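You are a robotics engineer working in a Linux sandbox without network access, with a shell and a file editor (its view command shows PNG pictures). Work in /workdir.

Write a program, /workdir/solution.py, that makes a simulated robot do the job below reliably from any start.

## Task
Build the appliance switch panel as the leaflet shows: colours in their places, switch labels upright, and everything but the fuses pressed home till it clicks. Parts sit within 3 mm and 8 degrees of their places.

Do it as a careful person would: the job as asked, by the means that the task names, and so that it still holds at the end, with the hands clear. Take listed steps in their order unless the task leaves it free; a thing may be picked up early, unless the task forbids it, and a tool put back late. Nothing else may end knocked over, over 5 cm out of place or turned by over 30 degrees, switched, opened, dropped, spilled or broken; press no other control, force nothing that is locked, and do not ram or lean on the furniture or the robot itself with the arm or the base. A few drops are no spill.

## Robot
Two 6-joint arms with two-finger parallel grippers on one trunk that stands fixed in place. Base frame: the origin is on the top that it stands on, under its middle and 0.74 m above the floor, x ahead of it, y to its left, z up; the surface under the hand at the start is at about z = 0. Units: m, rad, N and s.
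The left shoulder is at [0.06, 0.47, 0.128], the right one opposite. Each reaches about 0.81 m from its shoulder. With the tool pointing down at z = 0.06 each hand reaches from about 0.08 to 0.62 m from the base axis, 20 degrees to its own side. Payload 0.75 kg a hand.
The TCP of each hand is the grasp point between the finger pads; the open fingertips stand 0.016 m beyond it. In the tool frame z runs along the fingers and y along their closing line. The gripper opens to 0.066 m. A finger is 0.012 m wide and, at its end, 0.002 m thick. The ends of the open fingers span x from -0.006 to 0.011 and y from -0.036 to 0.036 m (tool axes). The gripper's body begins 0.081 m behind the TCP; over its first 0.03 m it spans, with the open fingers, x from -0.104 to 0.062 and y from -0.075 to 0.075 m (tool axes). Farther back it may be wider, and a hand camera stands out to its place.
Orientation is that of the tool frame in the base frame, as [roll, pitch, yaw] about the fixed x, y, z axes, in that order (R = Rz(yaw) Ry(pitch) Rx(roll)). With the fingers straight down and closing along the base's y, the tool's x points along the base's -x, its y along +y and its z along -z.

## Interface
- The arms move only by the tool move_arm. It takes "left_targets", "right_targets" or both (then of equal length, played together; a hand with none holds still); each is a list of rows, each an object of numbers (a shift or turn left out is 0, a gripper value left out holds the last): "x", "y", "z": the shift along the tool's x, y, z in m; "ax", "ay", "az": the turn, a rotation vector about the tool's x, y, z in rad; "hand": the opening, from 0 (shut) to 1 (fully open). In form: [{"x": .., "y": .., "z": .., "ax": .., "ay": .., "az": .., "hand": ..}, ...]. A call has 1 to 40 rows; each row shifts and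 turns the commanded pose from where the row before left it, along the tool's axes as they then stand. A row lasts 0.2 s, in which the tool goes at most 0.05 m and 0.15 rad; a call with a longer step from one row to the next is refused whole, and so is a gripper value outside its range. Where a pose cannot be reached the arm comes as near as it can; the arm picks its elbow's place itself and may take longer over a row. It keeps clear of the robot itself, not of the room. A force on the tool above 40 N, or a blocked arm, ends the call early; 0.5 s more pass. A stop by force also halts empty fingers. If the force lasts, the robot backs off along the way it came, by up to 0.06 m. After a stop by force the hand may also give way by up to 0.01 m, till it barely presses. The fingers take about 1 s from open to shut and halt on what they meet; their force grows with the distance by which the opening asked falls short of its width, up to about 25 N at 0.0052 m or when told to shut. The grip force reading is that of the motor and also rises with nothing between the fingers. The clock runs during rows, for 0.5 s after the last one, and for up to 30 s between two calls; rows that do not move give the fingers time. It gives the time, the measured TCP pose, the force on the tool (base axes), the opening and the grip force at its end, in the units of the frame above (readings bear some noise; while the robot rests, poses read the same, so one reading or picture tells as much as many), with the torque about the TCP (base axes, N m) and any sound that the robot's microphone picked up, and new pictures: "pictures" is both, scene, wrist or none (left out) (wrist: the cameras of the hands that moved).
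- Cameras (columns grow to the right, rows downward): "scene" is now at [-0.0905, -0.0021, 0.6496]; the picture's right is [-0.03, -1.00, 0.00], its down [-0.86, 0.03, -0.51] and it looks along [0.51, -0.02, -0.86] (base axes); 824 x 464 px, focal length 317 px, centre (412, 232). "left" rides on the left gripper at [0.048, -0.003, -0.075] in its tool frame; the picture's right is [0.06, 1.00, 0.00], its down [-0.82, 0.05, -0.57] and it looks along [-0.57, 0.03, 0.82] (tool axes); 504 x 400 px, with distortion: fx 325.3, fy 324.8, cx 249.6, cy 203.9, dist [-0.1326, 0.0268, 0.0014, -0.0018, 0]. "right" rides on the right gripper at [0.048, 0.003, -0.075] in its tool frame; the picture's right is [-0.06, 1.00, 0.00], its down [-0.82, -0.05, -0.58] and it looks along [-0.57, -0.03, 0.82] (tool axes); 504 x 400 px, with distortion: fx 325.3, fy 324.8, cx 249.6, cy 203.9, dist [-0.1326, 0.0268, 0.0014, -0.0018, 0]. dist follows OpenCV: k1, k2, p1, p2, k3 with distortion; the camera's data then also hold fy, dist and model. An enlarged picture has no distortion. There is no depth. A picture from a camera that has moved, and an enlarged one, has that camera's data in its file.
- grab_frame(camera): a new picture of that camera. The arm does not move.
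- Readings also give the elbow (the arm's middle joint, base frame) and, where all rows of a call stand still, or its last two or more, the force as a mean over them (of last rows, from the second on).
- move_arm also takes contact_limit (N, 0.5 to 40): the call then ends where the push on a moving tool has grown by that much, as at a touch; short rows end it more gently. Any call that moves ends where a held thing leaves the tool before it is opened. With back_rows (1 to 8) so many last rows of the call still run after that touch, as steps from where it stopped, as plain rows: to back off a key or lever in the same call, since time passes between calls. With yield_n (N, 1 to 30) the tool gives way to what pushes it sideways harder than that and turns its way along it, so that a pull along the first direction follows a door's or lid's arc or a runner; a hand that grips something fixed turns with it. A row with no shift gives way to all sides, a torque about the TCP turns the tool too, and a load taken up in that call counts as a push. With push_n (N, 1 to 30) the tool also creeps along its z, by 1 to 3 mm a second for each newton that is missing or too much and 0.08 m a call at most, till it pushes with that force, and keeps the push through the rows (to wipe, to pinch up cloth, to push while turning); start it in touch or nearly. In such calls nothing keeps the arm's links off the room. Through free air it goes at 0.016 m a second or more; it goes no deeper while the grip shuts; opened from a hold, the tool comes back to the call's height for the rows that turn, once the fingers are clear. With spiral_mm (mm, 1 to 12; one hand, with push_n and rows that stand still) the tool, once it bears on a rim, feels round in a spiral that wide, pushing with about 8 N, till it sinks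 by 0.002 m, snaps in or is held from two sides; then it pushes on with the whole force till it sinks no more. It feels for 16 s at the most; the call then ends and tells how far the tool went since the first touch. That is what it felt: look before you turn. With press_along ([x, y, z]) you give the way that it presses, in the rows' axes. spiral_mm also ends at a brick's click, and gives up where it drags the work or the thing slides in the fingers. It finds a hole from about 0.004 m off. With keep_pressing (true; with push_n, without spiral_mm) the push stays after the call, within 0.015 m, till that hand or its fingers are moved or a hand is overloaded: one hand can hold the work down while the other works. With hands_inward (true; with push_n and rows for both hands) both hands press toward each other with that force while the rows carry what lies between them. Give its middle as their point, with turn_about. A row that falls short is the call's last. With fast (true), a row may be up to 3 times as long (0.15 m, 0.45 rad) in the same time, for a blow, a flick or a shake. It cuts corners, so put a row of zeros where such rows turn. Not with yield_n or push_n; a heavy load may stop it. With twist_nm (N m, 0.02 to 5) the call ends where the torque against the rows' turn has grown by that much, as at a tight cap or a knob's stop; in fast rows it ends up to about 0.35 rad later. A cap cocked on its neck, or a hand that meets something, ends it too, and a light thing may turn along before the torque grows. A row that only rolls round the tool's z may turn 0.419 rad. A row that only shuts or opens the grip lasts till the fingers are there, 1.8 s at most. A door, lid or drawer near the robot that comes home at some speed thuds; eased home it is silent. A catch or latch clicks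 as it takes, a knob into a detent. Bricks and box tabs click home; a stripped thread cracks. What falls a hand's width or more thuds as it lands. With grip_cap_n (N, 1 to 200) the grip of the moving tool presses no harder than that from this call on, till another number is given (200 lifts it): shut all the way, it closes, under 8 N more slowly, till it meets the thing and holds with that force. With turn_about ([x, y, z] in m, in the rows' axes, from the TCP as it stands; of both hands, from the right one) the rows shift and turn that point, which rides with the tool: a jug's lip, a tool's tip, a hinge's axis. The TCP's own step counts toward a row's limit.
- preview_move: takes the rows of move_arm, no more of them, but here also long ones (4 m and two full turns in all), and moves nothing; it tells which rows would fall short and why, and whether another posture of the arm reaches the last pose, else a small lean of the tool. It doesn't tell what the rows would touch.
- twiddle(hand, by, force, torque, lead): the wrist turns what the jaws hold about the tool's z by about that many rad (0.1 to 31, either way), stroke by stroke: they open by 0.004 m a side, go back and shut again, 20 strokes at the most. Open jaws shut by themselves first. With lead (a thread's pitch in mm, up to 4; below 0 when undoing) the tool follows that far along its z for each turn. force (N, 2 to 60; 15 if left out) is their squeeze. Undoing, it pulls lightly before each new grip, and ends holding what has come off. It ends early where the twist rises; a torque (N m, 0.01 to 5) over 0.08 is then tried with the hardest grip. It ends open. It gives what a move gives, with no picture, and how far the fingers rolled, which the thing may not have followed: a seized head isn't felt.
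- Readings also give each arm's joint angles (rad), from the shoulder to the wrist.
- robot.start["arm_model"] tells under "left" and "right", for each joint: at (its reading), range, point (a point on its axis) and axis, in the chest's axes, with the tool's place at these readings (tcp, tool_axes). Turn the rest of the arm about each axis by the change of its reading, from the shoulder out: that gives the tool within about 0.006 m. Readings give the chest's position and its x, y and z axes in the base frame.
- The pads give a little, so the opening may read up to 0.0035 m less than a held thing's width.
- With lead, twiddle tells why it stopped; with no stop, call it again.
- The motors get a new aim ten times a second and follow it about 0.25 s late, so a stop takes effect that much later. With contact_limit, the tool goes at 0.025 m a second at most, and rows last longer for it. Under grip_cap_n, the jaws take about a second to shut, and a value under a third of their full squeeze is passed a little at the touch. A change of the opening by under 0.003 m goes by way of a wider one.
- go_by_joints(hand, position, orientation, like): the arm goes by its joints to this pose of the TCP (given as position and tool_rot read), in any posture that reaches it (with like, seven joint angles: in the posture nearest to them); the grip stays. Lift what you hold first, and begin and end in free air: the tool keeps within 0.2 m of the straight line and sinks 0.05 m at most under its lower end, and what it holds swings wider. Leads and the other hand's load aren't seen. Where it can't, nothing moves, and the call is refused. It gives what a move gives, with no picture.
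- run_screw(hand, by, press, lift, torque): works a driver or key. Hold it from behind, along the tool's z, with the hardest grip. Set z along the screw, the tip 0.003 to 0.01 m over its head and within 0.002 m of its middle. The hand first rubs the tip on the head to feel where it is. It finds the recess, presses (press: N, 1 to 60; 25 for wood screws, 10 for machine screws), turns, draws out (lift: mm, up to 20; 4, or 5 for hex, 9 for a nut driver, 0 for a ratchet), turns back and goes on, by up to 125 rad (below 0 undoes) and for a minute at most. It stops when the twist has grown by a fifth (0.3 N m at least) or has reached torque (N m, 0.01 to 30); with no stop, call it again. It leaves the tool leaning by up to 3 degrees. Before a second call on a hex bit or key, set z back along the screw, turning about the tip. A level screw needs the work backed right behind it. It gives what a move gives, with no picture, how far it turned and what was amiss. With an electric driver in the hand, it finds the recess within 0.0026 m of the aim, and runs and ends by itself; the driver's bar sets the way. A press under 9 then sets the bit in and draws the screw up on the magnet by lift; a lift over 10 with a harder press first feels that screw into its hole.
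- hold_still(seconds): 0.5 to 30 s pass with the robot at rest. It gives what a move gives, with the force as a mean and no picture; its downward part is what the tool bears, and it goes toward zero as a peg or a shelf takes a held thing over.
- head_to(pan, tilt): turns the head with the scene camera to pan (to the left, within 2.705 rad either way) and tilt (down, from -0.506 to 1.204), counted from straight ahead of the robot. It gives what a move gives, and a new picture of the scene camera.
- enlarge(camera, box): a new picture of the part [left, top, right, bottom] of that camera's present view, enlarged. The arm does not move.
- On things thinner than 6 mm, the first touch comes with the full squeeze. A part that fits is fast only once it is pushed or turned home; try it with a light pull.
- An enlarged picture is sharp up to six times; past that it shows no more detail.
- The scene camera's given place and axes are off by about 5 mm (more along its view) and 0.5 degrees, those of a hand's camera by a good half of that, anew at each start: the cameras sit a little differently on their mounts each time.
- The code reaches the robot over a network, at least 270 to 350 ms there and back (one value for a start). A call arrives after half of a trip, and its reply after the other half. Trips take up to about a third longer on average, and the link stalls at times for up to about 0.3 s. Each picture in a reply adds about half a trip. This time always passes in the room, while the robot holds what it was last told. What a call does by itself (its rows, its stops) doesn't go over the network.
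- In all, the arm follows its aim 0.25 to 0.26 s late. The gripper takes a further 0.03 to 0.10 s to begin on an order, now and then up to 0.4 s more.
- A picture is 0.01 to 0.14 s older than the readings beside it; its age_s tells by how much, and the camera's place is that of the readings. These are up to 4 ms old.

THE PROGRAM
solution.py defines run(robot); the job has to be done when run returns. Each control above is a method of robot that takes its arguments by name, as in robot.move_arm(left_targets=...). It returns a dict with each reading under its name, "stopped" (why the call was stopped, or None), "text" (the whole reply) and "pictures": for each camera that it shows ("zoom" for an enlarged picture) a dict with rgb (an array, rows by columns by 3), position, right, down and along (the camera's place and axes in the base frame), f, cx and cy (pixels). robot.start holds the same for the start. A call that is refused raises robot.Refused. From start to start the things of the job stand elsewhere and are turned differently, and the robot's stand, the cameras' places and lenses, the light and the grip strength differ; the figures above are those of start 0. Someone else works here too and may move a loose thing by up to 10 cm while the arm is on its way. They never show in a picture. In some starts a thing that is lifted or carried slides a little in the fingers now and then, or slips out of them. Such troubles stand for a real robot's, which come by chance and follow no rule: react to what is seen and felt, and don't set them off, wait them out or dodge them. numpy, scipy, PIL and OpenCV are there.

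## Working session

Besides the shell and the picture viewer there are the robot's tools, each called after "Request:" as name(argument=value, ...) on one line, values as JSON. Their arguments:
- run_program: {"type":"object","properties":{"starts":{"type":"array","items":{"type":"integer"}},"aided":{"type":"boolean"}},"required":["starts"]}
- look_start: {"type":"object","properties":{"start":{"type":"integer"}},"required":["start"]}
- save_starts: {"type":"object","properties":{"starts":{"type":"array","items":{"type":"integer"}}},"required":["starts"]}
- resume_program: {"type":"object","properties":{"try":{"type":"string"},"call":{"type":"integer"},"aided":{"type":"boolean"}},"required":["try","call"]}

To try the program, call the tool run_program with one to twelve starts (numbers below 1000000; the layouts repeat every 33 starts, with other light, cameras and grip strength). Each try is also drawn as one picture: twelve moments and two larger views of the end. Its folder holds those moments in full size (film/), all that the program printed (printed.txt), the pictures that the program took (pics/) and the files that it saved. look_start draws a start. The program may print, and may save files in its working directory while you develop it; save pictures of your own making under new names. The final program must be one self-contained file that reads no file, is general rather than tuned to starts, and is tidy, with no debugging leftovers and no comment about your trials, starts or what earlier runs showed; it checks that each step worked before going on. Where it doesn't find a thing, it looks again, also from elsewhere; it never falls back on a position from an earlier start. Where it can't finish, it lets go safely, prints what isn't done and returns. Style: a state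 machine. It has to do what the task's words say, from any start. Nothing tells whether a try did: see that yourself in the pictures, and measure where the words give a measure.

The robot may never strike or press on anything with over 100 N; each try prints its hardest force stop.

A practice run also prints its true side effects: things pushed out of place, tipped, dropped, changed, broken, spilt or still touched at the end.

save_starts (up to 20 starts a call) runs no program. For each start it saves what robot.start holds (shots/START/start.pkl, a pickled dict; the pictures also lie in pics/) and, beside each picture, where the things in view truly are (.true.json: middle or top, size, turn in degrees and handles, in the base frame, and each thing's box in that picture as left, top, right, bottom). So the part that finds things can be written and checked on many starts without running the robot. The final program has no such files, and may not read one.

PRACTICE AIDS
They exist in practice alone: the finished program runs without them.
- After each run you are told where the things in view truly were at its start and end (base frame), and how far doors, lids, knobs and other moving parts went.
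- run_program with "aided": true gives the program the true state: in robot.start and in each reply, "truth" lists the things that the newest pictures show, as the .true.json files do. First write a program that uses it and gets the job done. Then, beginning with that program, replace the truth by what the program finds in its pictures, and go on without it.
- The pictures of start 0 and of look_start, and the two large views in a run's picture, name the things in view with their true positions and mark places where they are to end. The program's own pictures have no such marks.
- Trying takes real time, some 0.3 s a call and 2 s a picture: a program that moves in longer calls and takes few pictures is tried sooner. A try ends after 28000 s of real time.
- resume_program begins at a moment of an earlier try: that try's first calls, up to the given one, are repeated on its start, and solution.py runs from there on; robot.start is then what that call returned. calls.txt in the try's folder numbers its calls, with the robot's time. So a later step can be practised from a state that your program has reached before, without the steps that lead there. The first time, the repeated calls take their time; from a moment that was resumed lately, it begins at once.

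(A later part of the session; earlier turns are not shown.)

```bash
cd /workdir && cat dev/lab.py dev/x15.py dev/x10.py dev/hooks.py dev/build.py
```

```text
# reduced build: fuse row only; caps are left loose; then the lab runs
_ls=leaflet_stages
def leaflet_stages():
    s=_ls(); return [s[0][1:],s[2],s[3][1:],s[4],s[5]]
_rel=Job.release
def release(self):
    m=self.move
    if m.step.kind is not CAP: return _rel(self)
    m.arm.send([],hand=m.grip.width+6*MM,still=1); self.clear_off()
    self.built.append(m.step); self.station.parts.remove(m.part); self.station.panel=panel_shape(self.built)
    say('## cap placed',m.step.y,dict(self.link.heard)); return self.plan if self.pending() else self.finish
Job.release=release
_aud=Job.audit
def audit(self):
    if any(s.kind is CAP for s in self.built): return self.survey
    n=_aud(self)
    return self.plan if n==self.survey and self.pending() and self.move.step in self.built and not self.missing() else n
Job.audit=audit
def save_state(J,name):
    S=J.station
    pickle.dump(dict(n=_Dev.n,state=S.calibration.state,spread=S.calibration.spread,heard=dict(J.link.heard),fix={k:f for k,(s,f) in S.fixtures.items()},
        arms=[dict(shoulder=a.shoulder,mount=a.mount,aim=a.aim,exact=a.exact,fr=vars(a.friction)) for a in S.arms],
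        built=[(s.kind.name,s.x,s.y) for s in J.built]),open(name,'wb'))
    say('## saved',name,'call',_Dev.n)
def load_state(robot,path):
    d=pickle.load(open(path,'rb')); J=Job.__new__(Job); S=J.station=Station.__new__(Station)
    S.link=J.link=Link(robot); S.calibration=Calibration(); S.calibration.state,S.calibration.spread=d['state'],d['spread']; S.link.heard.update(d['heard'])
    S.arms=[]
    for side,v in zip(SIDES,d['arms']):
        a=Arm.__new__(Arm); a.link,a.calibration,a.side=S.link,S.calibration,side; a.shoulder,a.mount,a.aim,a.exact,a.short=v['shoulder'],v['mount'],v['aim'],v['exact'],False
        a.friction=Friction(); vars(a.friction).update(v['fr']); S.arms.append(a)
    shapes={'leaflet':leaflet_shape,'fuse rack':fuse_rack_shape,'yoke rack':yoke_rack_shape}
    S.fixtures={k:(shapes[k](),f) for k,f in d['fix'].items()}; S.parts,S.clutter=[],[]
    J.stages=leaflet_stages(); J.built=[s for st in J.stages for s in st if (s.kind.name,s.x,s.y) in d['built']]; S.panel=panel_shape(J.built)
    J.planner=Planner(S); J.tries=Counter(); J.doubts=0; J.remedies=None; J.searched=0; _Dev.job=J; _Dev.state='lab'
    return J
def f1(v): return '['+' '.join('%.2f'%x for x in np.asarray(v)*1e3)+']'
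class Lab:
    def __init__(s,J): s.J=J; s.S=J.station; s.L=J.link; s.P=s.S.housing()
    def spot(s,x,y,z): return carry(s.P,np.array([x,y,z])*MM)
    def snd(s): return str(s.L.reading.get('heard') or '').replace(', ','+')
    def choose(s,x,y,yaws=None):
        p=s.spot(x,y,43); ways=[]
        for arm in s.S.arms:
            b=math.atan2(*(p-arm.shoulder)[1::-1])
            for yaw in ([b] if yaws is None else yaws):
                for t in range(5,41,5):
                    rot=tool_rot(yaw,t*DEG); T=press_frame(p,rot); c=strain(arm,T,.85)+((t-5)/15)**2
                    if np.isfinite(c) and hand_room(T,1*MM,s.S.obstacles())[1][0]>8*MM: ways.append((c,arm,rot,t))
        _,s.arm,s.rot,s.tilt=min(ways,key=lambda w:w[0])
    def look(s,x,y):
        v=s.S.travel(s.arm,press_frame(s.spot(x,y,66),s.rot),hand=OPEN,still=1,picture=True); p=s.S.see_panel(s.arm,v); s.P=s.S.housing() if p is None else p
        return p is not None
    def miss(s,p): return carry(press_frame(p,s.rot),TIP)-s.arm.tip()
    def hover(s,p,opening=1,wait=14,height=7):
        arm=s.arm; goal=p+EZ*height*MM; out=[]
        arm.go(press_frame(goal+EZ*2*MM,s.rot),.008,hand=opening*MM,still=5); arm.settle()
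        for k in range(4):
            a=arm.tip(); s.L.call('hold_still',seconds=wait); m=s.miss(goal); out.append('drift%s miss%s'%(f1(arm.tip()-a),f1(m)))
            if norm(m[:2])<(1.6+.4*k)*MM and -5*MM<m[2]<4*MM: break
            q=arm.aim_joints(); Jv=jacobian(arm.shoulder,q,carry(arm.aim,TIP))[:3]
            d=np.zeros(6); d[[1,3,4]]=np.linalg.solve(Jv[:,[1,3,4]],m); arm.send([links(arm.shoulder,q+d)[0]])
        say('   hover',' | '.join(out)); s.rest=arm.aim; s.gap=-s.miss(p)[2]
    def play(s,aims):
        arm=s.arm; rows=[]
        for aim in aims:
            if aim is None: rows.append({})
            else: r,arm.aim=arm.rows([aim],.049,.148); rows+=r
        r=s.L.call('move_arm',**{arm.side+'_targets':rows})
        if r['stopped']: say('## STOP',r['stopped']); arm.aim,arm.exact=arm.read_frame(),False
    def tap(s,p,force,split,dwell=4):
        arm=s.arm; q=solve_joints(arm.shoulder,s.rest,arm.joints()[5],stretch=True); Jv=jacobian(arm.shoulder,q,carry(s.rest,TIP))[:3]
        down=q+Jv.T@(-force*EZ)/STIFFNESS; down[1]-=s.gap/Jv[2,1]; up=q.copy(); up[1]+=14*MM/Jv[2,1]
        F=lambda q:links(arm.shoulder,q)[0]; a=arm.tip()
        A=[F(q+(down-q)*.6),F(down)]; B=[F(up),None,None,s.rest]
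        if split:
            s.play(A+[None]*(dwell-2)); t='%s F%s moved%s h%.1f ;'%(s.snd(),np.array(arm.read('contact_force')).round(),f1((arm.tip()-a)[:2]),-s.miss(p)[2]*1e3); s.play(B)
        else: t=''; s.play(A+[None]*dwell+B)
        say('   tap %.1fN'%force,t,s.snd(),'end',f1(arm.tip()-a))
    def cap(s,y,first,split,opening=1,step=1.5,inward=2,**k):
        s.choose(37,y); ok=s.look(37,y); p=s.spot(37,y-math.copysign(inward,y)*(abs(y)>30),43.2); h=Counter(s.L.heard); s.hover(p,opening)
        for force in np.arange(first,19,step):
            s.tap(p,force,split,**k)
            if s.L.heard!=h: break
        d=s.L.heard-h
        say('## cap',y,s.arm.side,'tilt',s.tilt,'first',first,'split',split,'open',opening,'at',force,'S%d P%d'%(d['snap'],d['pop']),'' if ok else 'unseen')
        s.arm.go(press_frame(p+EZ*20*MM,s.rot),.008,free=False)
def start_number():
    import re
    m=re.search(r'start(\d+)',os.getcwd()); return int(m[1]) if m else 0
def _shot(s,tag=''):
    arm=s.arm; arm.go(press_frame(s.spot(37,s.y,60),s.rot),.008,free=False); v=arm.send([],hand=OPEN,still=1,picture=True)
    P=s.S.see_panel(arm,v); P=s.P if P is None else P; out=[]
    for y in SLOTS:
        home=P@pose(np.array([37,y,22])*MM)
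        f=refine([v],CAP.shape,shifted(home,EZ*1*MM),belief((.3*MM,.3*MM,2*MM),1*DEG),None,[(*arm.jaws(),.8*MM)],(3,2,1.5))
        out.append('%d:%.1f(%.2f)'%(y,(inverse(home)@f.frame)[2,3]*1e3,f.share))
    say('   shot',tag,' '.join(out))
Lab.shot=_shot
def _aim(s,force,gap=None):
    arm=s.arm; q=solve_joints(arm.shoulder,s.rest,arm.joints()[5],stretch=True); Jv=jacobian(arm.shoulder,q,carry(s.rest,TIP))[:3]
    down=q+Jv.T@(-force*EZ)/STIFFNESS; down[1]-=(s.gap if gap is None else gap)/Jv[2,1]; return links(arm.shoulder,down)[0]
Lab.aim=_aim
def _ramp(s,p,forces,stop=False,still=1):
    out=[]; h=Counter(s.L.heard); a=None
    for f in forces:
        s.play([s.aim(f)]+[None]*still); m=s.miss(p); out.append('%g:%.1f/%.0f%s'%(f,-m[2]*1e3,s.arm.read('contact_force')[2],'*'+s.snd() if s.snd() else ''))
        if stop and s.L.heard!=h: break
    say('   ramp',' '.join(out))
Lab.ramp=_ramp
def _off(s):
    s.play([s.aim(0,-14*MM),None,None,s.rest])
    if s.snd(): say('   off',s.snd())
Lab.off=_off
def _begin(s,y,opening=1):
    s.y=y; s.choose(37,y); s.look(37,y); p=s.spot(37,y,43.2); say('## cap',y,s.arm.side,s.tilt); s.hover(p,opening); return p
Lab.begin=_begin
def _taps(s,p,forces,split=1):
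    h=Counter(s.L.heard)
    for f in forces:
        s.tap(p,f,split)
        if s.L.heard!=h: return True
Lab.taps=_taps
def _cycle(s,p,force,up=14):
    out=[]
    for name,aims in (('down',[s.aim(force*.6,s.gap*.6),s.aim(force),None]),('hold',[None]*6),('up',[s.aim(0,-up*MM),None]),('back',[s.rest])):
        s.play(aims); m=-s.miss(p)*1e3; out.append('%s %.1f,%.1f,%.1f/%.0f%s'%(name,*m,s.arm.read('contact_force')[2],' *'+s.snd() if s.snd() else ''))
    say('   cyc',force,' | '.join(out))
Lab.cycle=_cycle
def _pull(s,y):
    s.y=y; s.choose(37,y,[90*DEG,-90*DEG]); s.look(37,y); arm=s.arm; out=[]
    T=press_frame(s.spot(37,y,30),s.rot); arm.go(shifted(T,EZ*20*MM),.01,hand=32*MM,still=3); arm.go(T,.005,free=False); arm.settle()
    arm.send([],hand=0,still=3,grip_cap_n=8); out.append('grip %.1f %s'%(arm.opening()*1e3,s.snd())); z=arm.tip()[2]
    for k in range(14):
        arm.send([arm.wound(EZ*2)],still=1); out.append('%.1f/%.0f%s'%((arm.tip()[2]-z)*1e3,arm.read('contact_force')[2],'*'+s.snd() if s.snd() else ''))
        if arm.tip()[2]-z>7*MM: break
    arm.send([],still=1,picture=True); say('## pull',y,' '.join(out),'pic',_Dev.n)
    arm.send([],hand=32*MM,still=3,grip_cap_n=200); arm.go(shifted(T,EZ*30*MM),.008,free=False)
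Lab.pull=_pull
def _aim2(s,force,side):
    """side: (radial, tangential) m by the wrist"""
    arm=s.arm; q=solve_joints(arm.shoulder,s.aim(force),arm.joints()[5],stretch=True); Jv=jacobian(arm.shoulder,q,carry(s.rest,TIP))[:3]
    q[3:5]+=np.linalg.solve(s.axes()@Jv[:,3:5],side); return links(arm.shoulder,q)[0]
Lab.aim2=_aim2
def _axes(s):
    r=unit((s.rest[:3,3]-s.arm.shoulder)*(1,1,0)); return np.array([r,np.cross(EZ,r)])
Lab.axes=_axes
def _rd(s,p):
    m=-s.miss(p)*1e3; F=np.array(s.arm.read('contact_force')); return np.r_[s.axes()@m,m[2]],np.r_[s.axes()@F,F[2]]
Lab.rd=_rd
def _walk(s,p,steps,name):
    h=Counter(s.L.heard); out=[]
    for f,a,b in steps:
        s.play([s.aim2(f,np.array([a,b])*MM),None]); m,F=s.rd(p); out.append('%.1f,%.1f,%.1f/%.0f%s'%(*m,F[2],' *'+s.snd() if s.snd() else ''))
        if s.L.heard!=h: break
    say('   walk',name,' '.join(out)); return s.L.heard!=h
Lab.walk=_walk
def _way(s):
    arm=s.arm; q=arm.joints(); Jv=jacobian(arm.shoulder,q,carry(arm.read_frame(),TIP))[:3]
    return unit(Jv@(Jv.T@-EZ/STIFFNESS))
Lab.way=_way
def _bear(s,p,n,rows=6,**k):
    arm=s.arm; along=(arm.aim[:3,:3].T@s.way()).tolist()
    r=s.L.call('move_arm',**{arm.side+'_targets':[{}]*rows},push_n=n,press_along=along,**k); m,F=s.rd(p); arm.exact=False
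    mf=r.get(arm.side+'_mean force')
    return '%g:%.1f,%.1f,%.1f/%.0f,%.0f,%.0f%s%s'%(n,*m,*F,' *'+s.snd() if s.snd() else '',' STOP' if r['stopped'] else '')
Lab.bear=_bear
def _bears(s,p,ns,**k):
    h=Counter(s.L.heard); out=[]
    for n in ns:
        out.append(s.bear(p,n,**k))
        if s.L.heard!=h: break
    say('   bear',k,' '.join(out)); return s.L.heard!=h
Lab.bears=_bears
def _leave(s,p):
    arm=s.arm; out=[]; d=arm.aim[:3,:3].T@-s.way()
    for k in range(3):
        s.L.call('move_arm',**{arm.side+'_targets':[dict(zip('xyz',map(float,d*4*MM)))]*2}); m,F=s.rd(p); out.append('%.1f,%.1f,%.1f/%.0f%s'%(*m,F[2],' *'+s.snd() if s.snd() else ''))
    say('   leave',' '.join(out)); arm.aim=arm.read_frame(); arm.exact=False; arm.rebase()
Lab.leave=_leave
def _upright(s,y,radial=True,tilt=0,opening=13):
    s.y=y; p=s.spot(37,y,44); ways=[]
    for arm in s.S.arms:
        b=math.atan2(*(p-arm.shoulder)[1::-1])
        for yaw in ((b+90*DEG,b-90*DEG) if radial else (b,)):
            rot=tool_rot(yaw,tilt*DEG); T=press_frame(p,rot); q=joints_for(arm,T)
            if q is None or joints_for(arm,shifted(T,EZ*12*MM)) is None: continue
            room=hand_room(T,OPEN,s.S.obstacles())[1][0]
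            if room>8*MM: ways.append((-min(q[2],1.3)-room*5,arm,rot))
    if not ways: return None
    _,s.arm,s.rot=min(ways,key=lambda w:w[0]); s.tilt=tilt; arm=s.arm
    v=s.S.travel(arm,raised(arm,press_frame(p,s.rot),press_frame(p,s.rot)[2,3]+20*MM),hand=OPEN,still=1,picture=True); P=s.S.see_panel(arm,v); s.P=s.S.housing() if P is None else P
    p=s.spot(37,y,44); s.rest=press_frame(p,s.rot); out=[]
    arm.go(press_frame(p+EZ*9*MM,s.rot),.008,hand=opening*MM,still=4); out.append(s.st(p))
    arm.go(press_frame(p+EZ*5*MM,s.rot),.004,still=2); out.append(s.st(p))
    arm.go(press_frame(p+EZ*1.5*MM,s.rot),.004,still=2,free=False); out.append(s.st(p))
    say('## cap',y,arm.side,'elbow %.2f'%arm.joints()[2],'' if P is not None else 'unseen',' | '.join(out)); return p
Lab.upright=_upright
def _st(s,p):
    m,F=s.rd(p); e=s.axes()@gap(press_frame(p,s.rot),s.arm.tool())[3:]/DEG
    mf=s.L.reading.get(s.arm.side+'_mean force'); F=F if mf is None else np.r_[s.axes()@mf,mf[2]]
    return '%.1f,%.1f,%.1f<%.1f,%.1f/%.0f,%.0f,%.0f%s'%(*m,*e[::-1],*F,' *'+s.snd() if s.snd() else '')
Lab.st=_st
def _push(s,p,ns,share=0.,rows=5,name='',**k):
    arm=s.arm; h=Counter(s.L.heard); out=[]
    for n in ns:
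        w=s.way(); w=unit(-EZ+share*(w/-w[2]+EZ))
        r=s.L.call('move_arm',**{arm.side+'_targets':[{}]*rows},push_n=n,press_along=(arm.aim[:3,:3].T@w).tolist(),**k); arm.exact=False
        out.append('%g:'%n+s.st(p)+(' STOP' if r['stopped'] else ''))
        if s.L.heard!=h: break
    say('   push',name,share,' '.join(out)); return s.L.heard!=h
Lab.push=_push
def _feel(s,p,forces,gain=.7,name='',stop=True,still=4):
    arm=s.arm; h=Counter(s.L.heard); out=[]
    for f in forces:
        F=np.array(arm.read('mean force')); d=(F-EZ*f)*(gain,gain,1); d[2]=np.clip(d[2],-1.5,4)
        arm.send([arm.wound(d)],still=still); out.append('%g:'%f+s.st(p))
        if stop and s.L.heard!=h: break
    say('   feel',name,' '.join(out)); return s.L.heard!=h
Lab.feel=_feel
def _land(s,p):
    arm=s.arm; out=[]
    for k in range(8):
        z=arm.tip()[2]; F=np.array(arm.read('mean force')); gap_=max(z-p[2],0)
        q=arm.aim_joints(); Jv=jacobian(arm.shoulder,q,carry(arm.aim,TIP))
        q=q+Jv[:3].T@((F-EZ*2.5)*(.7,.7,0))/STIFFNESS+np.linalg.solve(Jv,np.r_[0,0,-np.clip(gap_,1*MM,3*MM),0,0,0])
        arm.send([links(arm.shoulder,q)[0]],still=4); out.append(s.st(p))
        if arm.read('mean force')[2]>3 and arm.tip()[2]-p[2]<.8*MM or s.snd(): break
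    say('   land',' '.join(out))
Lab.land=_land
def _lift(s,p):
    arm=s.arm; arm.go(shifted(arm.tool(),EZ*8*MM),.003,free=False,still=2); say('   lift',s.st(p))
Lab.lift=_lift
def _take(s,step,rise=0.):
    J=s.J; mv=J.planner.revisit(step,J.built); arm=s.arm=mv.arm; J.move=mv; J.panel=s.S.housing(); J.slot=inverse(J.panel)@shifted(mv.goal,-EZ*OVER_HOME)
    tool=mv.goal@mv.grip.tool
    v=s.S.travel(arm,shifted(tool,EZ*(J.panel[2,3]+68*MM-tool[2,3])),.03,hand=mv.opening,still=1,picture=True); J.see_slot(v,J.home())
    fr=shifted(J.home(),EZ*rise*MM); tool=fr@mv.grip.tool
    arm.go(shifted(tool,EZ*14*MM),.008,still=1); arm.go(tool,.005,free=False); arm.settle(); J.held=gripped(arm.tool(),fr,mv.grip); arm.send([],hand=0,still=2)
    J.built.remove(step); s.S.panel=panel_shape(J.built)
    v=arm.go(shifted(arm.tool(),EZ*35*MM),.006,still=1,picture=True); J.see_held(v,fresh=True); say('## took',step,arm.opening()*1e3)
Lab.take=_take
def _toss(s,dx,dy):
    arm=s.arm; arm.go(shifted(arm.tool(),(dx,dy,0)),.02); arm.go(shifted(arm.tool(),-EZ*45*MM),.02); arm.send([],hand=40*MM,still=3); arm.go(shifted(arm.tool(),EZ*50*MM),.02)
Lab.toss=_toss
def _wramp(s,p,forces,name='',stop=True):
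    arm=s.arm; h=Counter(s.L.heard); out=[]; t=0
    for f in forces:
        arm.send([arm.wound(-EZ*f)],still=2); t+=f; out.append('%g:'%t+s.st(p))
        if stop and s.L.heard!=h: break
    say('   wramp',name,' '.join(out)); return t
Lab.wramp=_wramp
def _square(s,y,opening=13,bend=.9,x=37,z=43.4,inward=0):
    s.y=y; p=s.spot(x,y,z); ways=[]
< truncated lines 256-270 >
def _steady(s,p,most=15,bias=0.,owed=1,gain=1.5,tag='',spoil=None):
    arm=s.arm; h=Counter(s.L.heard); goal=s.L.catches()+owed; out=[s.st(p)]; push=0; first=None; z0=None
    for k in range(45):
        m=-s.miss(p); F=arm.read('mean force')[2]
        if s.L.catches()>=goal or s.L.heard['pop']>h['pop'] or push>=most or m[2]<-3.5*MM: break
        if first is None and (F>4.5 or F>2.5 and m[2]<.6*MM): first,spot,push=arm.aim,m+s.axes()[0]*bias*MM,3.
        if first is None: step,side=(2. if m[2]>1.2*MM else 1.),np.zeros(3)
        else:
            e=(spot-m)*(1,1,0); side=np.clip(e/MM*gain,-1,1); step=.25 if push>7.5 and norm(e)>.35*MM else 1. if push<8 else .7
        push+=step*(first is not None); z0=m
        arm.send([arm.wound(side-step*EZ)],still=2)
        if first is not None or s.snd(): out.append(s.st(p))
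    m=-s.miss(p); d1=s.L.heard-h
    if spoil is not None and d1['snap']>d1['pop']:
        o=[]
        for k in range(14):
            arm.send([arm.wound(np.array(spoil)@s.axes())],still=2); o.append(s.st(p))
            if s.snd(): break
        say('## spoil',spoil,k+1,' '.join(o[-3:]))
    q1=arm.aim_joints(); arm_aim=arm.aim
    if first is not None:
        q0=solve_joints(arm.shoulder,first,q1[5],stretch=True); q0=q0+jacobian(arm.shoulder,q0,carry(first,TIP))[:3].T@(2*EZ)/STIFFNESS; n=int(2.5*push)+2
        arm.send([links(arm.shoulder,q1+(q0-q1)*k/n)[0] for k in range(1,n+1)],still=2); out.append('U'+s.st(p))
    arm.go(shifted(arm.tool(),EZ*8*MM),.003,free=False,still=2); out.append('L'+s.st(p)); d=s.L.heard-h
    say('   steady',' '.join(out))
    say('## press',tag,s.y,arm.side[0],'tilt',s.tilt,'elb %.2f'%q1[2],'bias',bias,'push %.1f'%push,'jump',f1(np.r_[s.axes()@(m-z0),(m-z0)[2]]) if z0 is not None else '','S%dP%d'%(d1['snap'],d1['pop']),'then S%dP%d'%(d['snap']-d1['snap'],d['pop']-d1['pop']))
    return d['snap']-d['pop']
Lab.steady=_steady
def _pry(s,kind,y,pivot=22,angles=(2,4,6,8,10),axis=0,x=37):
    J=s.J; step=next(t for t in J.built if t.kind is kind and t.y==y and t.x==x); mv=J.planner.revisit(step,J.built); arm=mv.arm; J.move=mv; J.panel=s.S.housing(); J.slot=inverse(J.panel)@shifted(mv.goal,-EZ*OVER_HOME)
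    tool=mv.goal@mv.grip.tool; out=[]; h=Counter(s.L.heard)
    snd=lambda t:out.append('%s/%s%s'%(t,np.array(arm.read('contact_force')).round().astype(int),' *'+s.snd() if s.snd() else ''))
    v=s.S.travel(arm,shifted(tool,EZ*(J.panel[2,3]+68*MM-tool[2,3])),.03,hand=mv.opening,still=1,picture=True); J.see_slot(v,J.home())
    tool=J.home()@mv.grip.tool
    arm.go(shifted(tool,EZ*14*MM),.008,still=1); arm.go(tool,.005,free=False); arm.settle(); arm.send([],hand=0,still=2); snd('grip %.1f'%(arm.opening()*1e3))
    a0=arm.aim; t0=arm.tool(); c=a0[:3,3]+carry(J.panel,np.array([x,y,pivot])*MM)-t0[:3,3]
    ax=[unit(np.cross(t0[:3,1],EZ)),t0[:3,1],EZ][axis]; at=lambda a:pose(c,turn(ax*a*DEG))@pose(-c)@a0; last=0
    for a in angles:
        arm.send([at(b) for b in np.linspace(last,a,1+math.ceil(abs(a-last)))[1:]],still=2); last=a; snd('%g>%.1f'%(a,gap(t0,arm.tool())[3:]@ax/DEG))
    arm.send([at(b) for b in np.linspace(last,0,6)[1:]],still=2); snd('back'); arm.send([],hand=mv.opening,still=2); snd('open')
    arm.go(shifted(tool,EZ*30*MM),.008,free=False); snd('up'); d=s.L.heard-h
    say('## pry',kind.name,y,'pivot',pivot,'axis',axis,'S%dP%d'%(d['snap'],d['pop']),' '.join(out)); return d['snap']-d['pop']
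Lab.pry=_pry

def _hold(s,y,deeper=0.,kind=CAP,x=37,**k):
    J=s.J; step=next(t for t in J.built if t.kind is kind and t.y==y and t.x==x); mv=J.planner.revisit(step,J.built); arm=s.arm=mv.arm; J.move=mv; J.panel=s.S.housing(); J.slot=inverse(J.panel)@shifted(mv.goal,-EZ*OVER_HOME)
    tool=mv.goal@mv.grip.tool; s.out=[]; s.h=Counter(s.L.heard)
    v=s.S.travel(arm,shifted(tool,EZ*(J.panel[2,3]+68*MM-tool[2,3])),.03,hand=mv.opening,still=1,picture=True); J.see_slot(v,J.home())
    tool=s.tool=shifted(J.home()@mv.grip.tool,-EZ*deeper*MM)
    arm.go(shifted(tool,EZ*14*MM),.008,still=1); arm.go(tool,.005,free=False); arm.settle(); s.t0=arm.tool(); arm.send([],hand=0,still=2,**k)
    s.note('off %s yaw %.0f grip %.1f'%(f1(gap(tool,s.t0)[:3]),tool_heading(tool)/DEG,arm.opening()*1e3)); s.a0=arm.aim; s.t0=arm.tool(); s.across=unit(s.t0[:3,1]*(1,1,0))
Lab.hold=_hold
def _note(s,t):
    arm=s.arm; g=gap(s.t0,arm.tool()); c=unit(s.t0[:3,1]*(1,1,0)); A=np.array([c,np.cross(EZ,c),EZ]); F=A@arm.read('contact_force')
    s.out.append('%s:%.1f,%.1f,%.1f/%.0f,%.0f,%.0f%s'%(t,*A@g[:3]*1e3,*F,' *'+s.snd() if s.snd() else '')); return s.snd()
Lab.note=_note
def _load(s,way,steps,stop=True):
    for k in range(steps):
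        s.arm.send([s.arm.wound(np.array(way,float))],still=2)
        if s.note(k+1) and stop: return s.snd()
Lab.load=_load
def _back(s,n=8):
    arm=s.arm; g=gap(arm.aim,s.a0); a=arm.aim; arm.send([nudged(a,g*k/n) for k in range(1,n+1)],still=2); s.note('back')
Lab.back=_back
def _drop(s,tag):
    arm=s.arm; arm.send([],hand=s.J.move.opening,still=2,grip_cap_n=200); s.note('open'); arm.go(shifted(s.tool,EZ*35*MM),.008,free=False); s.note('up'); d=s.L.heard-s.h
    say('## hold',tag,'S%dP%d'%(d['snap'],d['pop']),' '.join(s.out)); return d['snap']-d['pop']
Lab.drop=_drop
def _cover(s,owed):
    J=s.J; step=next(t for t in J.built if t.kind in COVERS and t.x>0); mv=J.planner.revisit(step,J.built); J.move=mv; J.panel=s.S.housing(); J.slot=inverse(J.panel)@shifted(mv.goal,-EZ*OVER_HOME)
    tool=mv.goal@mv.grip.tool; c=s.L.catches()
    v=s.S.travel(mv.arm,shifted(tool,EZ*(J.panel[2,3]+68*MM-tool[2,3])),.03,hand=mv.opening,still=1,picture=True); J.see_slot(v,J.home())
    spot=carry(J.home(),EZ*13*MM); J.come_over(spot,43*MM); J.push_home(spot,owed,10); J.clear_off(); return s.L.catches()-c
Lab.cover=_cover
def _hard(s,y,how):
    s.hold(y,13 if how=='deep' else 0)
    if how=='pull': s.load(EZ*1.5,14); s.load(EZ*1.5,2); s.back()
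    if how=='deep': s.load(-EZ*1.5,8); s.back()
    if how=='shear':
        for sign in (1,-1):
            r=s.load(s.across*sign*2,9); s.back()
            if r: break
    return s.drop(how)
Lab.hard=_hard
def run(robot):
    J=load_state(robot,'/workdir/runs/019_start35/state.pkl'); B=Lab(J)
    for y,spoil,hows in ((15,(1,0),('deep','pull')),(-15,(-1,0),('pull','shear')),(45,(0,1),('shear','deep'))):
        owed=1-B.steady(B.square(y),spoil=spoil)
        for how in hows:
            if owed: owed-=B.hard(y,how)
            if owed: owed-=B.steady(B.square(y),owed=owed,tag='again',most=12)
        if owed: owed-=B.cover(owed)
        say('## owed',owed)
    B.S.park(B.arm)
ORDER=[33,34,35,36,37,38,39,41,42,43,44,45]
def finish(self):
    if self.pending(): say('## pending',[str(p) for p in self.pending()])
    for arm in self.station.arms: arm.rebase()
    self.link.call('hold_still',seconds=.5); save_state(self,'state.pkl')
    say('## net',self.link.catches()-sum(s.kind not in (FUSE,CAP) for s in self.built))
    k=start_number(); i=ORDER.index(k) if k in ORDER else k; B=Lab(self)
    for y in (15,-15,45,-45):
        if any(s.kind is CAP and s.y==y for s in self.built): B.cap(y,(7,10)[i%2],(i//2)%2)
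    self.station.park(B.arm)
Job.finish=finish
# ---- dev hooks
import pickle, time, os, json, traceback
np.set_printoptions(linewidth=200,suppress=True,precision=1)
U=np.array([1e3,1e3,1e3,1/DEG,1/DEG,1/DEG])
class _Dev: n=0; log=[]; fits=[]; depth=0; out=None; shapes={}; events=[]; job=None; infit=False; state=''
def say(*a):
    if _Dev.out is None: _Dev.out=open('log.txt','w',buffering=1)
    print(f'[{_Dev.n}]',*a,file=_Dev.out)
_call=Link.call
def _hcall(self,control,**kw):
    r=_call(self,control,**kw); _Dev.n+=1
    d={k:v for k,v in r.items() if k not in('pictures','text','truth')}; d['pics']={c:{k:v for k,v in p.items() if k!='rgb'} for c,p in (r.get('pictures') or {}).items()}
    for c,p in (r.get('pictures') or {}).items():
        p['name']=f'{_Dev.n:04d}_{c}'
        if c!='zoom': cv2.imwrite('p'+p['name']+'.jpg',np.ascontiguousarray(p['rgb'])[:,:,::-1],[cv2.IMWRITE_JPEG_QUALITY,97,cv2.IMWRITE_JPEG_SAMPLING_FACTOR,cv2.IMWRITE_JPEG_SAMPLING_FACTOR_444])
    d['call']=control; d['kw']=kw; d['n']=_Dev.n; _Dev.log.append(d)
    known=('time','left_','right_','chest','head','left joints allow','right joints allow','truth','scene','left:','right:','zoom','stops so far','taken','every row')
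    extra=[l for l in r['text'].split('\n') if l.strip() and not l.startswith(known)]
    if extra and control!='enlarge': say('   !!',' | '.join(extra)[:260])
    return r
Link.call=_hcall
_vinit=View.__init__
def _hview(self,picture,frame):
    _vinit(self,picture,frame); self.name=picture.get('name','start'); self.meta={k:v for k,v in picture.items() if k!='rgb'}
View.__init__=_hview
_bv=Station.bench_view
def _hbv(self):
    v=_bv(self); v.name=f'{_Dev.n:04d}_bench'; cv2.imwrite('p'+v.name+'.jpg',v.rgb[:,:,::-1],[cv2.IMWRITE_JPEG_QUALITY,95,cv2.IMWRITE_JPEG_SAMPLING_FACTOR,cv2.IMWRITE_JPEG_SAMPLING_FACTOR_444])
    _Dev.events.append(dict(n=_Dev.n,what='bench',view=(v.name,v.meta,v.frame),cal=self.calibration.state.copy(),joints=[a.joints() for a in self.arms],fixtures={k:f for k,(s,f) in self.fixtures.items()},
        known=[(p.kind.name,p.colour,p.frame) for p in self.parts],built=[str(s) for s in _Dev.job.built])); return v
Station.bench_view=_hbv
def _sh(s):
    key=(len(s.rows),len(s.solids),float(np.abs(s.rows).sum()),float(np.abs(np.vstack(s.corners)).sum()) if s.corners else 0)
    if key not in _Dev.shapes: _Dev.shapes[key]=('SHAPE',{k:(list(v) if isinstance(v,list) else v) for k,v in s.__dict__.items()})
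    return _Dev.shapes[key]
def _flat(o):
    if isinstance(o,Shape): return _sh(o)
    if isinstance(o,(list,tuple)): return type(o)(_flat(x) for x in o)
    if isinstance(o,dict): return {k:_flat(v) for k,v in o.items()}
    return o
_last=[None]
def _wrapfit(fn,name):
    def w(views,shape,*a,**k):
        _Dev.depth+=1
        try: f=fn(views,shape,*a,**k)
        finally: _Dev.depth-=1
        if _Dev.depth==0 and not(name=='refine' and _Dev.infit):
            _last[0]=f; _Dev.fits.append(dict(n=_Dev.n,fn=name,views=[(v.name,v.meta,v.frame) for v in views],shape=_sh(shape),a=_flat(a),k=_flat(k),frame=f.frame,share=f.share,count=f.count))
        return f
    return w
search=_wrapfit(search,'search')
_ff=Finder.fit
def _hff(self,kind,colour,starts,*a,**k):
    _Dev.infit=True; p=_ff(self,kind,colour,starts,*a,**k); _Dev.infit=False; v=self.view
    if 'bench' not in v.name:
        if len(starts)==1 or p.score>GOOD: say('  fit',kind.name,p.colour,'%.2f'%p.score,gap(starts[0],p.frame)*U)
        _Dev.fits.append(dict(n=_Dev.n,fn='fit',views=[(v.name,v.meta,v.frame)],shape=_sh(kind.shape),a=(),k=dict(blockers=_flat(self.blockers[8:9])),frame=p.frame,share=p.score,count=0))
    return p
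Finder.fit=_hff
def _state(name):
    fn=getattr(Job,name)
    def w(self):
        _Dev.job=self; _Dev.state=name; t=time.process_time(); nxt=fn(self); m=self.move; x=''
        if name=='plan' and nxt==self.approach:
            T=m.frame@m.grip.tool; G=m.goal@m.grip.tool
            x='== %s %s -> %s | %s tilt %.0f yaw %.0f>%.0f open %.0f cost %.1f at %s'%(m.part.colour,m.part.kind.name,m.step or 'bench %s'%m.goal[:2,3],m.arm.side,math.asin(np.clip(T[:3,2]@turn(EZ*tool_heading(T))[:,0],-1,1))/DEG,tool_heading(T)/DEG,tool_heading(G)/DEG,m.opening*1e3,m.cost,(m.frame[:3,3]*1e3).round())+' elb %.2f %.2f'%(solve_joints(m.arm.shoulder,T)[2],solve_joints(m.arm.shoulder,G)[2])
        if name in('survey','search'):
            x='%d parts, missing %s, clutter %s'%(len(self.station.parts),[(k.name,c) for k,c in self.missing()],[(f[:2,3]*1e3).round().tolist() for s,f in self.station.clutter])
        if name=='calibrate': x=str(self.station.calibration.state[36:48]*np.r_[U,U])+str({k:(f[:2,3]*1e3).round() for k,(s,f) in self.station.fixtures.items()})
        if name=='audit' and nxt!=self.survey: x='%s unclicked %d'%(m.step,self.unclicked())
        if name=='audit' and self.doubts: x+=' doubts %d'%self.doubts
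        if name=='grasp': x='opening %.1f'%(m.arm.opening()*1e3)+(' held %s'%(gap(inverse(m.grip.tool),self.held)*U) if nxt!=self.withdraw else '')
        if name=='inspect' and _last[0]: x='share %.2f %s'%(_last[0].share,gap(np.eye(4),inverse(self.home())@_last[0].frame)*U)
        say(name,'>',getattr(nxt,'__name__',None),x,'(%.0fs)'%(time.process_time()-t) if time.process_time()-t>5 else ''); return nxt
    w.__name__=name; setattr(Job,name,w)
for _n in [n for n,f in vars(Job).items() if callable(f) and f.__code__.co_argcount==1 and n not in('run','pending','wanted','missing','stage','__init__','home','offset','snapped','unclicked','clear_off')]: _state(_n)
refine=_wrapfit(refine,'refine')
_sheld=Job.see_held
def _hheld(self,view,**k):
    h=self.held; n=len(_Dev.fits); r=_sheld(self,view,**k); d=gap(h,self.held)*U; self._hs=' '.join('%.2f'%f['share'] for f in _Dev.fits[n:])
    if k or not r or norm(d)>1e-6: say('  held',r,self._hs,d)
    return r
Job.see_held=_hheld
_meas=Job.measure
def _hmeas(self,view):
    f=_meas(self,view)
    if f: say('  rel',self._hs,'| %.2f'%_last[0].share,self.offset()*U,'F',np.array(self.move.arm.read('contact_force')).round())
    return f
Job.measure=_hmeas
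_creep=Arm.creep
def _hcreep(self,point,shift,twist=0.,rub=0.,**k):
    a=self.tip(); v=_creep(self,point,shift,twist,rub,**k); J=_Dev.job
    say('  creep',np.asarray(shift)*1e3,'rub %.1f'%(rub*1e3) if rub else '','>',(self.tip()-a)*1e3,*(('rel',(J.offset()*U)[[0,1,2,5]]) if _Dev.state=='insert' else ()),'F',np.array(self.read('contact_force')).round()); return v
Arm.creep=_hcreep
_ph=Job.push_home
def _hph(self,spot,owed,most):
    a=_Dev.n; _ph(self,spot,owed,most); arm=self.move.arm; s=arm.side; L=[d for d in _Dev.log[a:] if s+'_position' in d]; out=[]
    for d in L:
        T=pose(d[s+'_position'],Rotation.from_euler('xyz',d[s+'_tool_rot']).as_matrix()); q=solve_joints(arm.shoulder,T,arm.joints()[5],stretch=True)
        h=(carry(arm.calibration.tool(arm,q),TIP)[2]-spot[2])*1e3; out.append('%.1f/%.0f%s'%(h,d[s+'_contact_force'][2],'*'+d['heard'].replace(', ','+') if d.get('heard') else ''))
    say('  push',self.move.step.kind.name,self.move.step.y,'owed',owed,':',' '.join(out))
Job.push_home=_hph
def dump():
    pickle.dump(_Dev.log,open('log.pkl','wb')); pickle.dump(_Dev.fits,open('fits.pkl','wb')); pickle.dump(_Dev.events,open('events.pkl','wb'))
def guarded(fn):
    def run(robot):
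        try: fn(robot)
        except Exception: say(traceback.format_exc()); print(traceback.format_exc()[-600:])
        finally: dump()
    return run
import sys,glob
parts=[open(f).read().rstrip('\n')+'\n\n\n' for f in sorted(glob.glob('/workdir/src/*.py'))]
if len(sys.argv)>1: parts+=[open('/workdir/dev/hooks.py').read()]+[open(f).read() for f in sys.argv[1:]]+['\nrun=guarded(run)\n']
src=''.join(parts).rstrip('\n')+'\n'; compile(src,'solution.py','exec'); open('/workdir/solution.py','w').write(src); print(len(src.split('\n')),'lines')
```

```bash
cd /workdir && sed -n 253,272p dev/lab.py; cat src/h_station.py
```

```text
Lab.wramp=_wramp
def _square(s,y,opening=13,bend=.9,x=37,z=43.4,inward=0):
    s.y=y; p=s.spot(x,y,z); ways=[]
    for arm in s.S.arms:
        b=math.atan2(*(p-arm.shoulder)[1::-1])
        for t in range(0,41,2):
            rot=tool_rot(b,t*DEG); T=press_frame(p,rot); q=joints_for(arm,T)
            if q is None or q[2]<bend or joints_for(arm,shifted(T,EZ*25*MM)) is None: continue
            if hand_room(T,opening*MM,s.S.obstacles())[1][0]>8*MM: ways.append((t-min(q[2],1.4)*3-2*(arm is getattr(s,'arm',None)),arm,rot,t))
    _,s.arm,s.rot,s.tilt=min(ways,key=lambda w:w[0]); arm=s.arm
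    v=s.S.travel(arm,press_frame(p+EZ*22*MM,s.rot),hand=OPEN,still=1,picture=True); P=s.S.see_panel(arm,v); s.P=s.S.housing() if P is None else P
    p=s.spot(x,y-math.copysign(inward,y)*(abs(y)>30),z); s.rest=press_frame(p,s.rot); s.p=p; s.above(opening); return p
Lab.square=_square
def _above(s,opening=13):
    arm=s.arm; p=s.p
    arm.go(press_frame(p+EZ*9*MM,s.rot),.008,hand=opening*MM,still=4)
    arm.go(press_frame(p+EZ*3.5*MM,s.rot),.004,still=1,free=False); arm.settle(still=2)
Lab.above=_above
def _steady(s,p,most=15,bias=0.,owed=1,gain=1.5,tag='',spoil=None):
    arm=s.arm; h=Counter(s.L.heard); goal=s.L.catches()+owed; out=[s.st(p)]; push=0; first=None; z0=None
# ---------------------------------------------------------------- looking and moving about

CLEAR = 0.155
ARM_NOISE = np.linalg.inv(belief(0.6 * MM, 0.15 * DEG))
LENS_NOISE = np.linalg.inv(belief(0.2 * MM, 0.15 * DEG))
JOINT_LOW = np.array([-2.9, -1.6, 0.56, -1.3, 0.25, -2.85])
JOINT_HIGH = np.array([2.9, 1.15, 2.9, 1.3, 2.05, 2.85])


def joints_for(arm, tool):
    """The joints for a tool frame, if they keep well within their ranges."""
    joints = solve_joints(arm.shoulder, tool)
    return joints if joints is not None and ((joints > JOINT_LOW) & (joints < JOINT_HIGH)).all() else None


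def viewpoint(arm, target, yaw, tilt, distance, angle=25 * DEG):
    """The tool frame that shows the target from that far, at this angle off the fingers' direction."""
    rot = tool_rot(yaw, tilt)
    return pose(target - rot @ (arm.mount[:3, 3] + distance * np.array([-math.sin(angle), 0, math.cos(angle)])), rot)


def raised(arm, tool, height):
    """The tool frame lifted to this height, and drawn toward the shoulder where the arm is too short for that."""
    out = shifted(tool, EZ * max(height - tool[2, 3], 0))
    inward = unit((arm.shoulder - tool[:3, 3]) * (1, 1, 0))
    while norm(out[:3, 3] - HAND * out[:3, 2] - arm.shoulder) > 0.597:
        out = shifted(out, 3 * MM * inward)
    return out


def pixel_reach(view, frame, trust):
    """How far in the picture a frame this well known may lie from where it is expected."""
    spread = np.linalg.inv(trust)[:3, :3]
    side = view.frame[:3, :2]
    return 3 * math.sqrt(np.trace(side.T @ spread @ side) / 2) * view.focal[0] / norm(frame[:3, 3] - view.eye)


def clearance(points, things, limit=30 * MM):
    """How far each point, in an array of any shape, lies from the table and the things."""
    flat = points.reshape(-1, 3)
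    out = np.minimum(flat[:, 2] + 5 * MM, limit)
    for shape, frame in things:
        radius = np.linalg.norm(np.vstack(shape.corners), axis=1).max() + limit
        near = np.flatnonzero((np.abs(flat[:, 0] - frame[0, 3]) < radius) & (np.abs(flat[:, 1] - frame[1, 3]) < radius))
        out[near] = np.minimum(out[near], shape.distance(carry(inverse(frame), flat[near]), limit))
    return out.reshape(points.shape[:-1])


def hand_room(tools, opening, things, lifts=(0,)):
    """For each tool frame, lifted by each of the lifts, the least clearance of the fingers and of the body."""
    tools = np.array(tools).reshape(-1, 4, 4)
    rooms = []
    for points in hand_points(opening):
        placed = points @ tools[:, :3, :3].transpose(0, 2, 1) + tools[:, None, :3, 3]
        rooms.append(np.min([clearance(placed + EZ * lift, things).min(1) for lift in lifts], axis=0))
    return rooms


def spot_shape(view, shape, starts, height):
    """Looks for a fixed thing that stands level at this height, near any of the starts."""
    tried = sorted((slide(view, shape, start, (), 24) for start in starts), key=lambda t: -t[0])
    fits = []
    for _, frame in tried[:6]:
        x, y, z = view.on_level(view.project(frame[:3, 3]), height)[0]
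        fits.append(search([view], shape, flat_pose(x, y, z, heading(frame)), belief((0.02, 0.02, 0.003), (0.004, 0.01, 0.1)),
                           8, rolls=np.arange(-3, 4, 3) * DEG, keep=1))
    return max(fits, key=lambda fit: fit.share)


class Station:
    """Both arms, the cameras, the panel as far as it is built and what lies round it."""

    def __init__(self, robot):
        self.link = Link(robot)
        self.calibration = Calibration()
        self.arms = [Arm(self.link, self.calibration, side) for side in SIDES]
        self.panel = housing_shape()
        self.fixtures, self.parts, self.clutter = {}, [], []
        self.overview = None

    def housing(self):
        return self.calibration.housing()

    def fixed_things(self):
        return [(self.panel, self.housing()), *MAST, *self.arms[0].foot(), *self.arms[1].foot()]

    def obstacles(self, without=None):
        return (self.fixed_things() + list(self.fixtures.values()) + self.clutter
                + [(part.kind.shape, part.frame) for part in self.parts if part is not without])

    # moving

    def route(self, arm, goal, pace=0.04):
        """Up, across and down to the goal."""
        start = arm.tool()
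        rises = [raised(arm, frame, min(frame[2, 3] + 0.05, CLEAR)) for frame in (start, goal)]
        stops = [start, raised(arm, start, CLEAR), raised(arm, goal, CLEAR), goal]
        for k, rise, end in ((3, rises[1], stops[2]), (1, rises[0], stops[1])):
            if norm((end - rise)[:2, 3]) > 5 * MM:
                stops.insert(k, rise)
        frames = []
        for start, end in zip(stops, stops[1:]):
            if norm(gap(start, end)) > 1 * MM:
                frames += arm.glide(start, end, pace, around=min(start[2, 3], end[2, 3]) > CLEAR - 1 * MM)
        return frames or [goal]

    def travel(self, arm, goal, pace=0.04, **options):
        for other in self.arms:
            if other is not arm:
                self.park(other)
        arm.rebase()
        return arm.follow(self.route(arm, goal, pace), **options)

    def park(self, arm):
        yaw = math.copysign(35 * DEG, arm.shoulder[1])
        spot = pose(arm.shoulder + np.array([0.27 * math.cos(yaw), 0.27 * math.sin(yaw), 0.09]), tool_rot(yaw))
        for _ in range(3):
            arm.rebase()
            if norm(gap(arm.tool(), spot)[:3]) > 0.04:
                arm.follow(self.route(arm, spot, 0.05))

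    # calibrating

    def scene_view(self, picture):
        return View(picture, self.calibration.scene(camera_frame(picture)))

    def zoom(self, box):
        return self.link.call("enlarge", camera="scene", box=[float(edge) for edge in box])["pictures"]["zoom"]

    def find_housing(self, tilt):
        """Finds the housing with the scene camera, and learns from it how that camera sits."""
        cal = self.calibration
        self.overview = self.link.call("head_to", pan=0.0, tilt=tilt)["pictures"]["scene"]
        view = self.scene_view(self.overview)
        starts = [flat_pose(x, y, DECK * MM, yaw * DEG) for x in (0.2, 0.28, 0.36, 0.44)
                  for y in np.arange(-0.24, 0.25, 0.08) for yaw in (-5, 0, 5)]
        rough = spot_shape(view, self.panel, starts, DECK * MM)
        if rough.share < 0.5:
            return False
        cal.state[36:38] = rough.frame[:2, 3]
        middle = view.project(rough.frame[:3, 3])[0]
        picture = self.zoom(np.r_[middle - view.size / 7, middle + view.size / 7])
        view, given = self.scene_view(picture), camera_frame(picture)
        frame, slopes, trust = cal.expect(
            lambda state: view.frame @ inverse(cal.scene(given, state)) @ cal.housing(state), LENS_NOISE)
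        fit = search([view], self.panel, rough.frame, trust, 16)
        if fit.share > 0.6:
            cal.learn(frame, slopes, fit, LENS_NOISE)
        return fit.share > 0.6

    def find_fixtures(self):
        """Finds the leaflet and the fuse rack, which the hands must keep clear of."""
        view, (x, y, _) = self.scene_view(self.overview), self.housing()[:3, 3]
        for name, shape, xs, ys, yaws in (
                ("leaflet", leaflet_shape(), (0.15, 0.25, 0.35, 0.45), np.arange(-0.3, 0.31, 0.1), (-6, -3, 0, 3, 6)),
                ("fuse rack", fuse_rack_shape(), (0.02, 0.1, 0.18), (-0.3, -0.23), (0,))):
            fit = spot_shape(view, shape, [flat_pose(x + a, y + b, 0, c * DEG) for a, b, c in product(xs, ys, yaws)], 0.0)
            if fit.share > 0.5:
                self.fixtures[name] = (shape, flat_pose(*fit.frame[:2, 3], 0, heading(fit.frame)))

    def see_fingers(self, arm, view):
        """Learns from the fingertips in a view how the camera sits on the hand."""
        cal = self.calibration
        frame, slopes, trust = cal.expect(lambda state: view.frame @ inverse(cal.mount(arm, state)), LENS_NOISE)
        reach, shape = pixel_reach(view, frame, trust), finger_shape(arm.opening())
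        fit = search([view], shape, frame, trust, max(reach, 6), depths=np.arange(-14, 15, 2) * MM if reach > 12 else (0,))
        if fit.share > 0.6:
            cal.learn(frame, slopes, fit, LENS_NOISE)
        return fit.share > 0.6

    def see_panel(self, arm, view, hiding=()):
        """Finds the panel in a hand's view and learns from it; returns its frame as the arm now reckons, or None."""
        cal, joints = self.calibration, arm.joints()
        frame, slopes, trust = cal.expect(lambda state: view.frame @ inverse(
            cal.tool(arm, joints, state) @ cal.mount(arm, state)) @ cal.housing(state), ARM_NOISE)
        reach = pixel_reach(view, frame, trust)
        blockers, wide = [(*thing, 1 * MM) for thing in (arm.jaws(), *hiding)], reach > 16
        fit = search([view], self.panel, frame, trust / 4, max(reach, 8), blockers, keep=3 if wide else 1,
                     rolls=np.arange(-4, 5, 2) * DEG if wide else (0,), depths=(-12 * MM, 0, 12 * MM) if wide else (0,))
        if fit.share < 0.55:
            return None
        seen = inverse(view.frame) @ fit.frame
        cal.learn(frame, slopes, fit, ARM_NOISE)
        view.frame = arm.tool() @ cal.mount(arm)
        return view.frame @ seen

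    def calibrate(self, arm):
        """Shows the hand's camera its fingers and the housing; tells whether it saw enough of both."""
        sign = -math.copysign(1, arm.shoulder[1])
        bare = pose(arm.shoulder + (0.27, 0, 0.02), tool_rot(0, -10 * DEG))
        fingers = sum(self.see_fingers(arm, self.travel(arm, bare, hand=opening, still=4, picture=True))
                      for opening in (0.055, 0.036, 0.016))
        panels = 0
        for yaw, tilt, distance in ((60, 10, 0.24), (90, 25, 0.19), (135, 10, 0.2), (90, -5, 0.2), (20, 5, 0.2),
                                    (-20, -5, 0.2), (60, 30, 0.2), (90, 10, 0.17)):
            goal = raised(arm, viewpoint(arm, self.housing()[:3, 3], sign * yaw * DEG, tilt * DEG, distance), 0.11)
            if hand_room(goal, OPEN, self.obstacles())[1][0] > 25 * MM:
                panels += self.see_panel(arm, self.travel(arm, goal, hand=OPEN, still=1, picture=True)) is not None
        return fingers >= 2 and panels >= 3

    # surveying

    def bench_view(self):
        """The bench as the scene camera shows it, put together from enlarged pieces."""
        plain = self.scene_view(self.overview)
        width, height = plain.size
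        rows = plain.project([(BENCH[1, 0], 0, 0.04), (BENCH[0, 0] + 0.02, 0, 0)])[:, 1]
        tall = min(max(np.ptp(rows) / 2, height / 3 + 1), height / 2)
        wide, zoom = tall * width / height, height / tall
        top = np.clip(rows.mean() - tall, 0, height - 2 * tall)
        whole = dict(self.overview, f=self.overview["f"] * zoom, cx=self.overview["cx"] * zoom,
                     cy=(self.overview["cy"] - top) * zoom, rgb=np.zeros((2 * height, round(width * zoom), 3), np.uint8))
        for upper, left in product((top, top + tall), np.linspace(0, width - wide, 3)):
            piece = self.zoom((left, upper, left + wide, upper + tall))
            scale = whole["f"] / piece["f"]
            place = [(scale, 0, whole["cx"] - 0.5 - scale * (piece["cx"] - 0.5)),
                     (0, scale, whole["cy"] - 0.5 - scale * (piece["cy"] - 0.5))]
            size = whole["rgb"].shape[1::-1]
            covered = cv2.warpAffine(np.ones((height, width), np.uint8), np.array(place), size, flags=cv2.INTER_NEAREST)
            pasted = cv2.warpAffine(np.ascontiguousarray(piece["rgb"]), np.array(place), size, borderMode=cv2.BORDER_REPLICATE)
            whole["rgb"][covered > 0] = pasted[covered > 0]
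        return self.scene_view(whole)

    def finder(self, view, hiding):
        return Finder(view, list(self.fixtures.values()), self.fixed_things() + hiding)

    def survey(self, wanted):
        """Looks over the bench with both arms out of the way."""
        for arm in self.arms:
            self.park(arm)
        finder = self.finder(self.bench_view(), self.arms[0].limbs() + self.arms[1].limbs())
        self.parts = finder.find(self.parts, wanted)
        racked = [part.middle() for part in self.parts if part.kind in YOKES and part.middle()[2] > RACK_TOP * MM]
        if racked and "yoke rack" not in self.fixtures:
            self.fixtures["yoke rack"] = (yoke_rack_shape(), flat_pose(*np.mean(racked, axis=0)[:2]))
            finder.free &= ~finder.view.outline([self.fixtures["yoke rack"]], 3)
        self.clutter = finder.clutter()

    def hand_survey(self, arm, view, spot, wanted):
        """Looks over the bench round a spot with a hand's camera."""
        finder = self.finder(view, [arm.jaws()])
        far = [part for part in self.parts if norm(part.middle() - spot) > 0.1]
        finder.free &= view.outline([(block_shape(220, 0, 45), pose(spot))])
        for part in far:
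            finder.claim(part)
        near = [part for part in self.parts if part not in far]
        self.parts = far + finder.find(near, wanted - Counter((part.kind, part.colour) for part in far))
```

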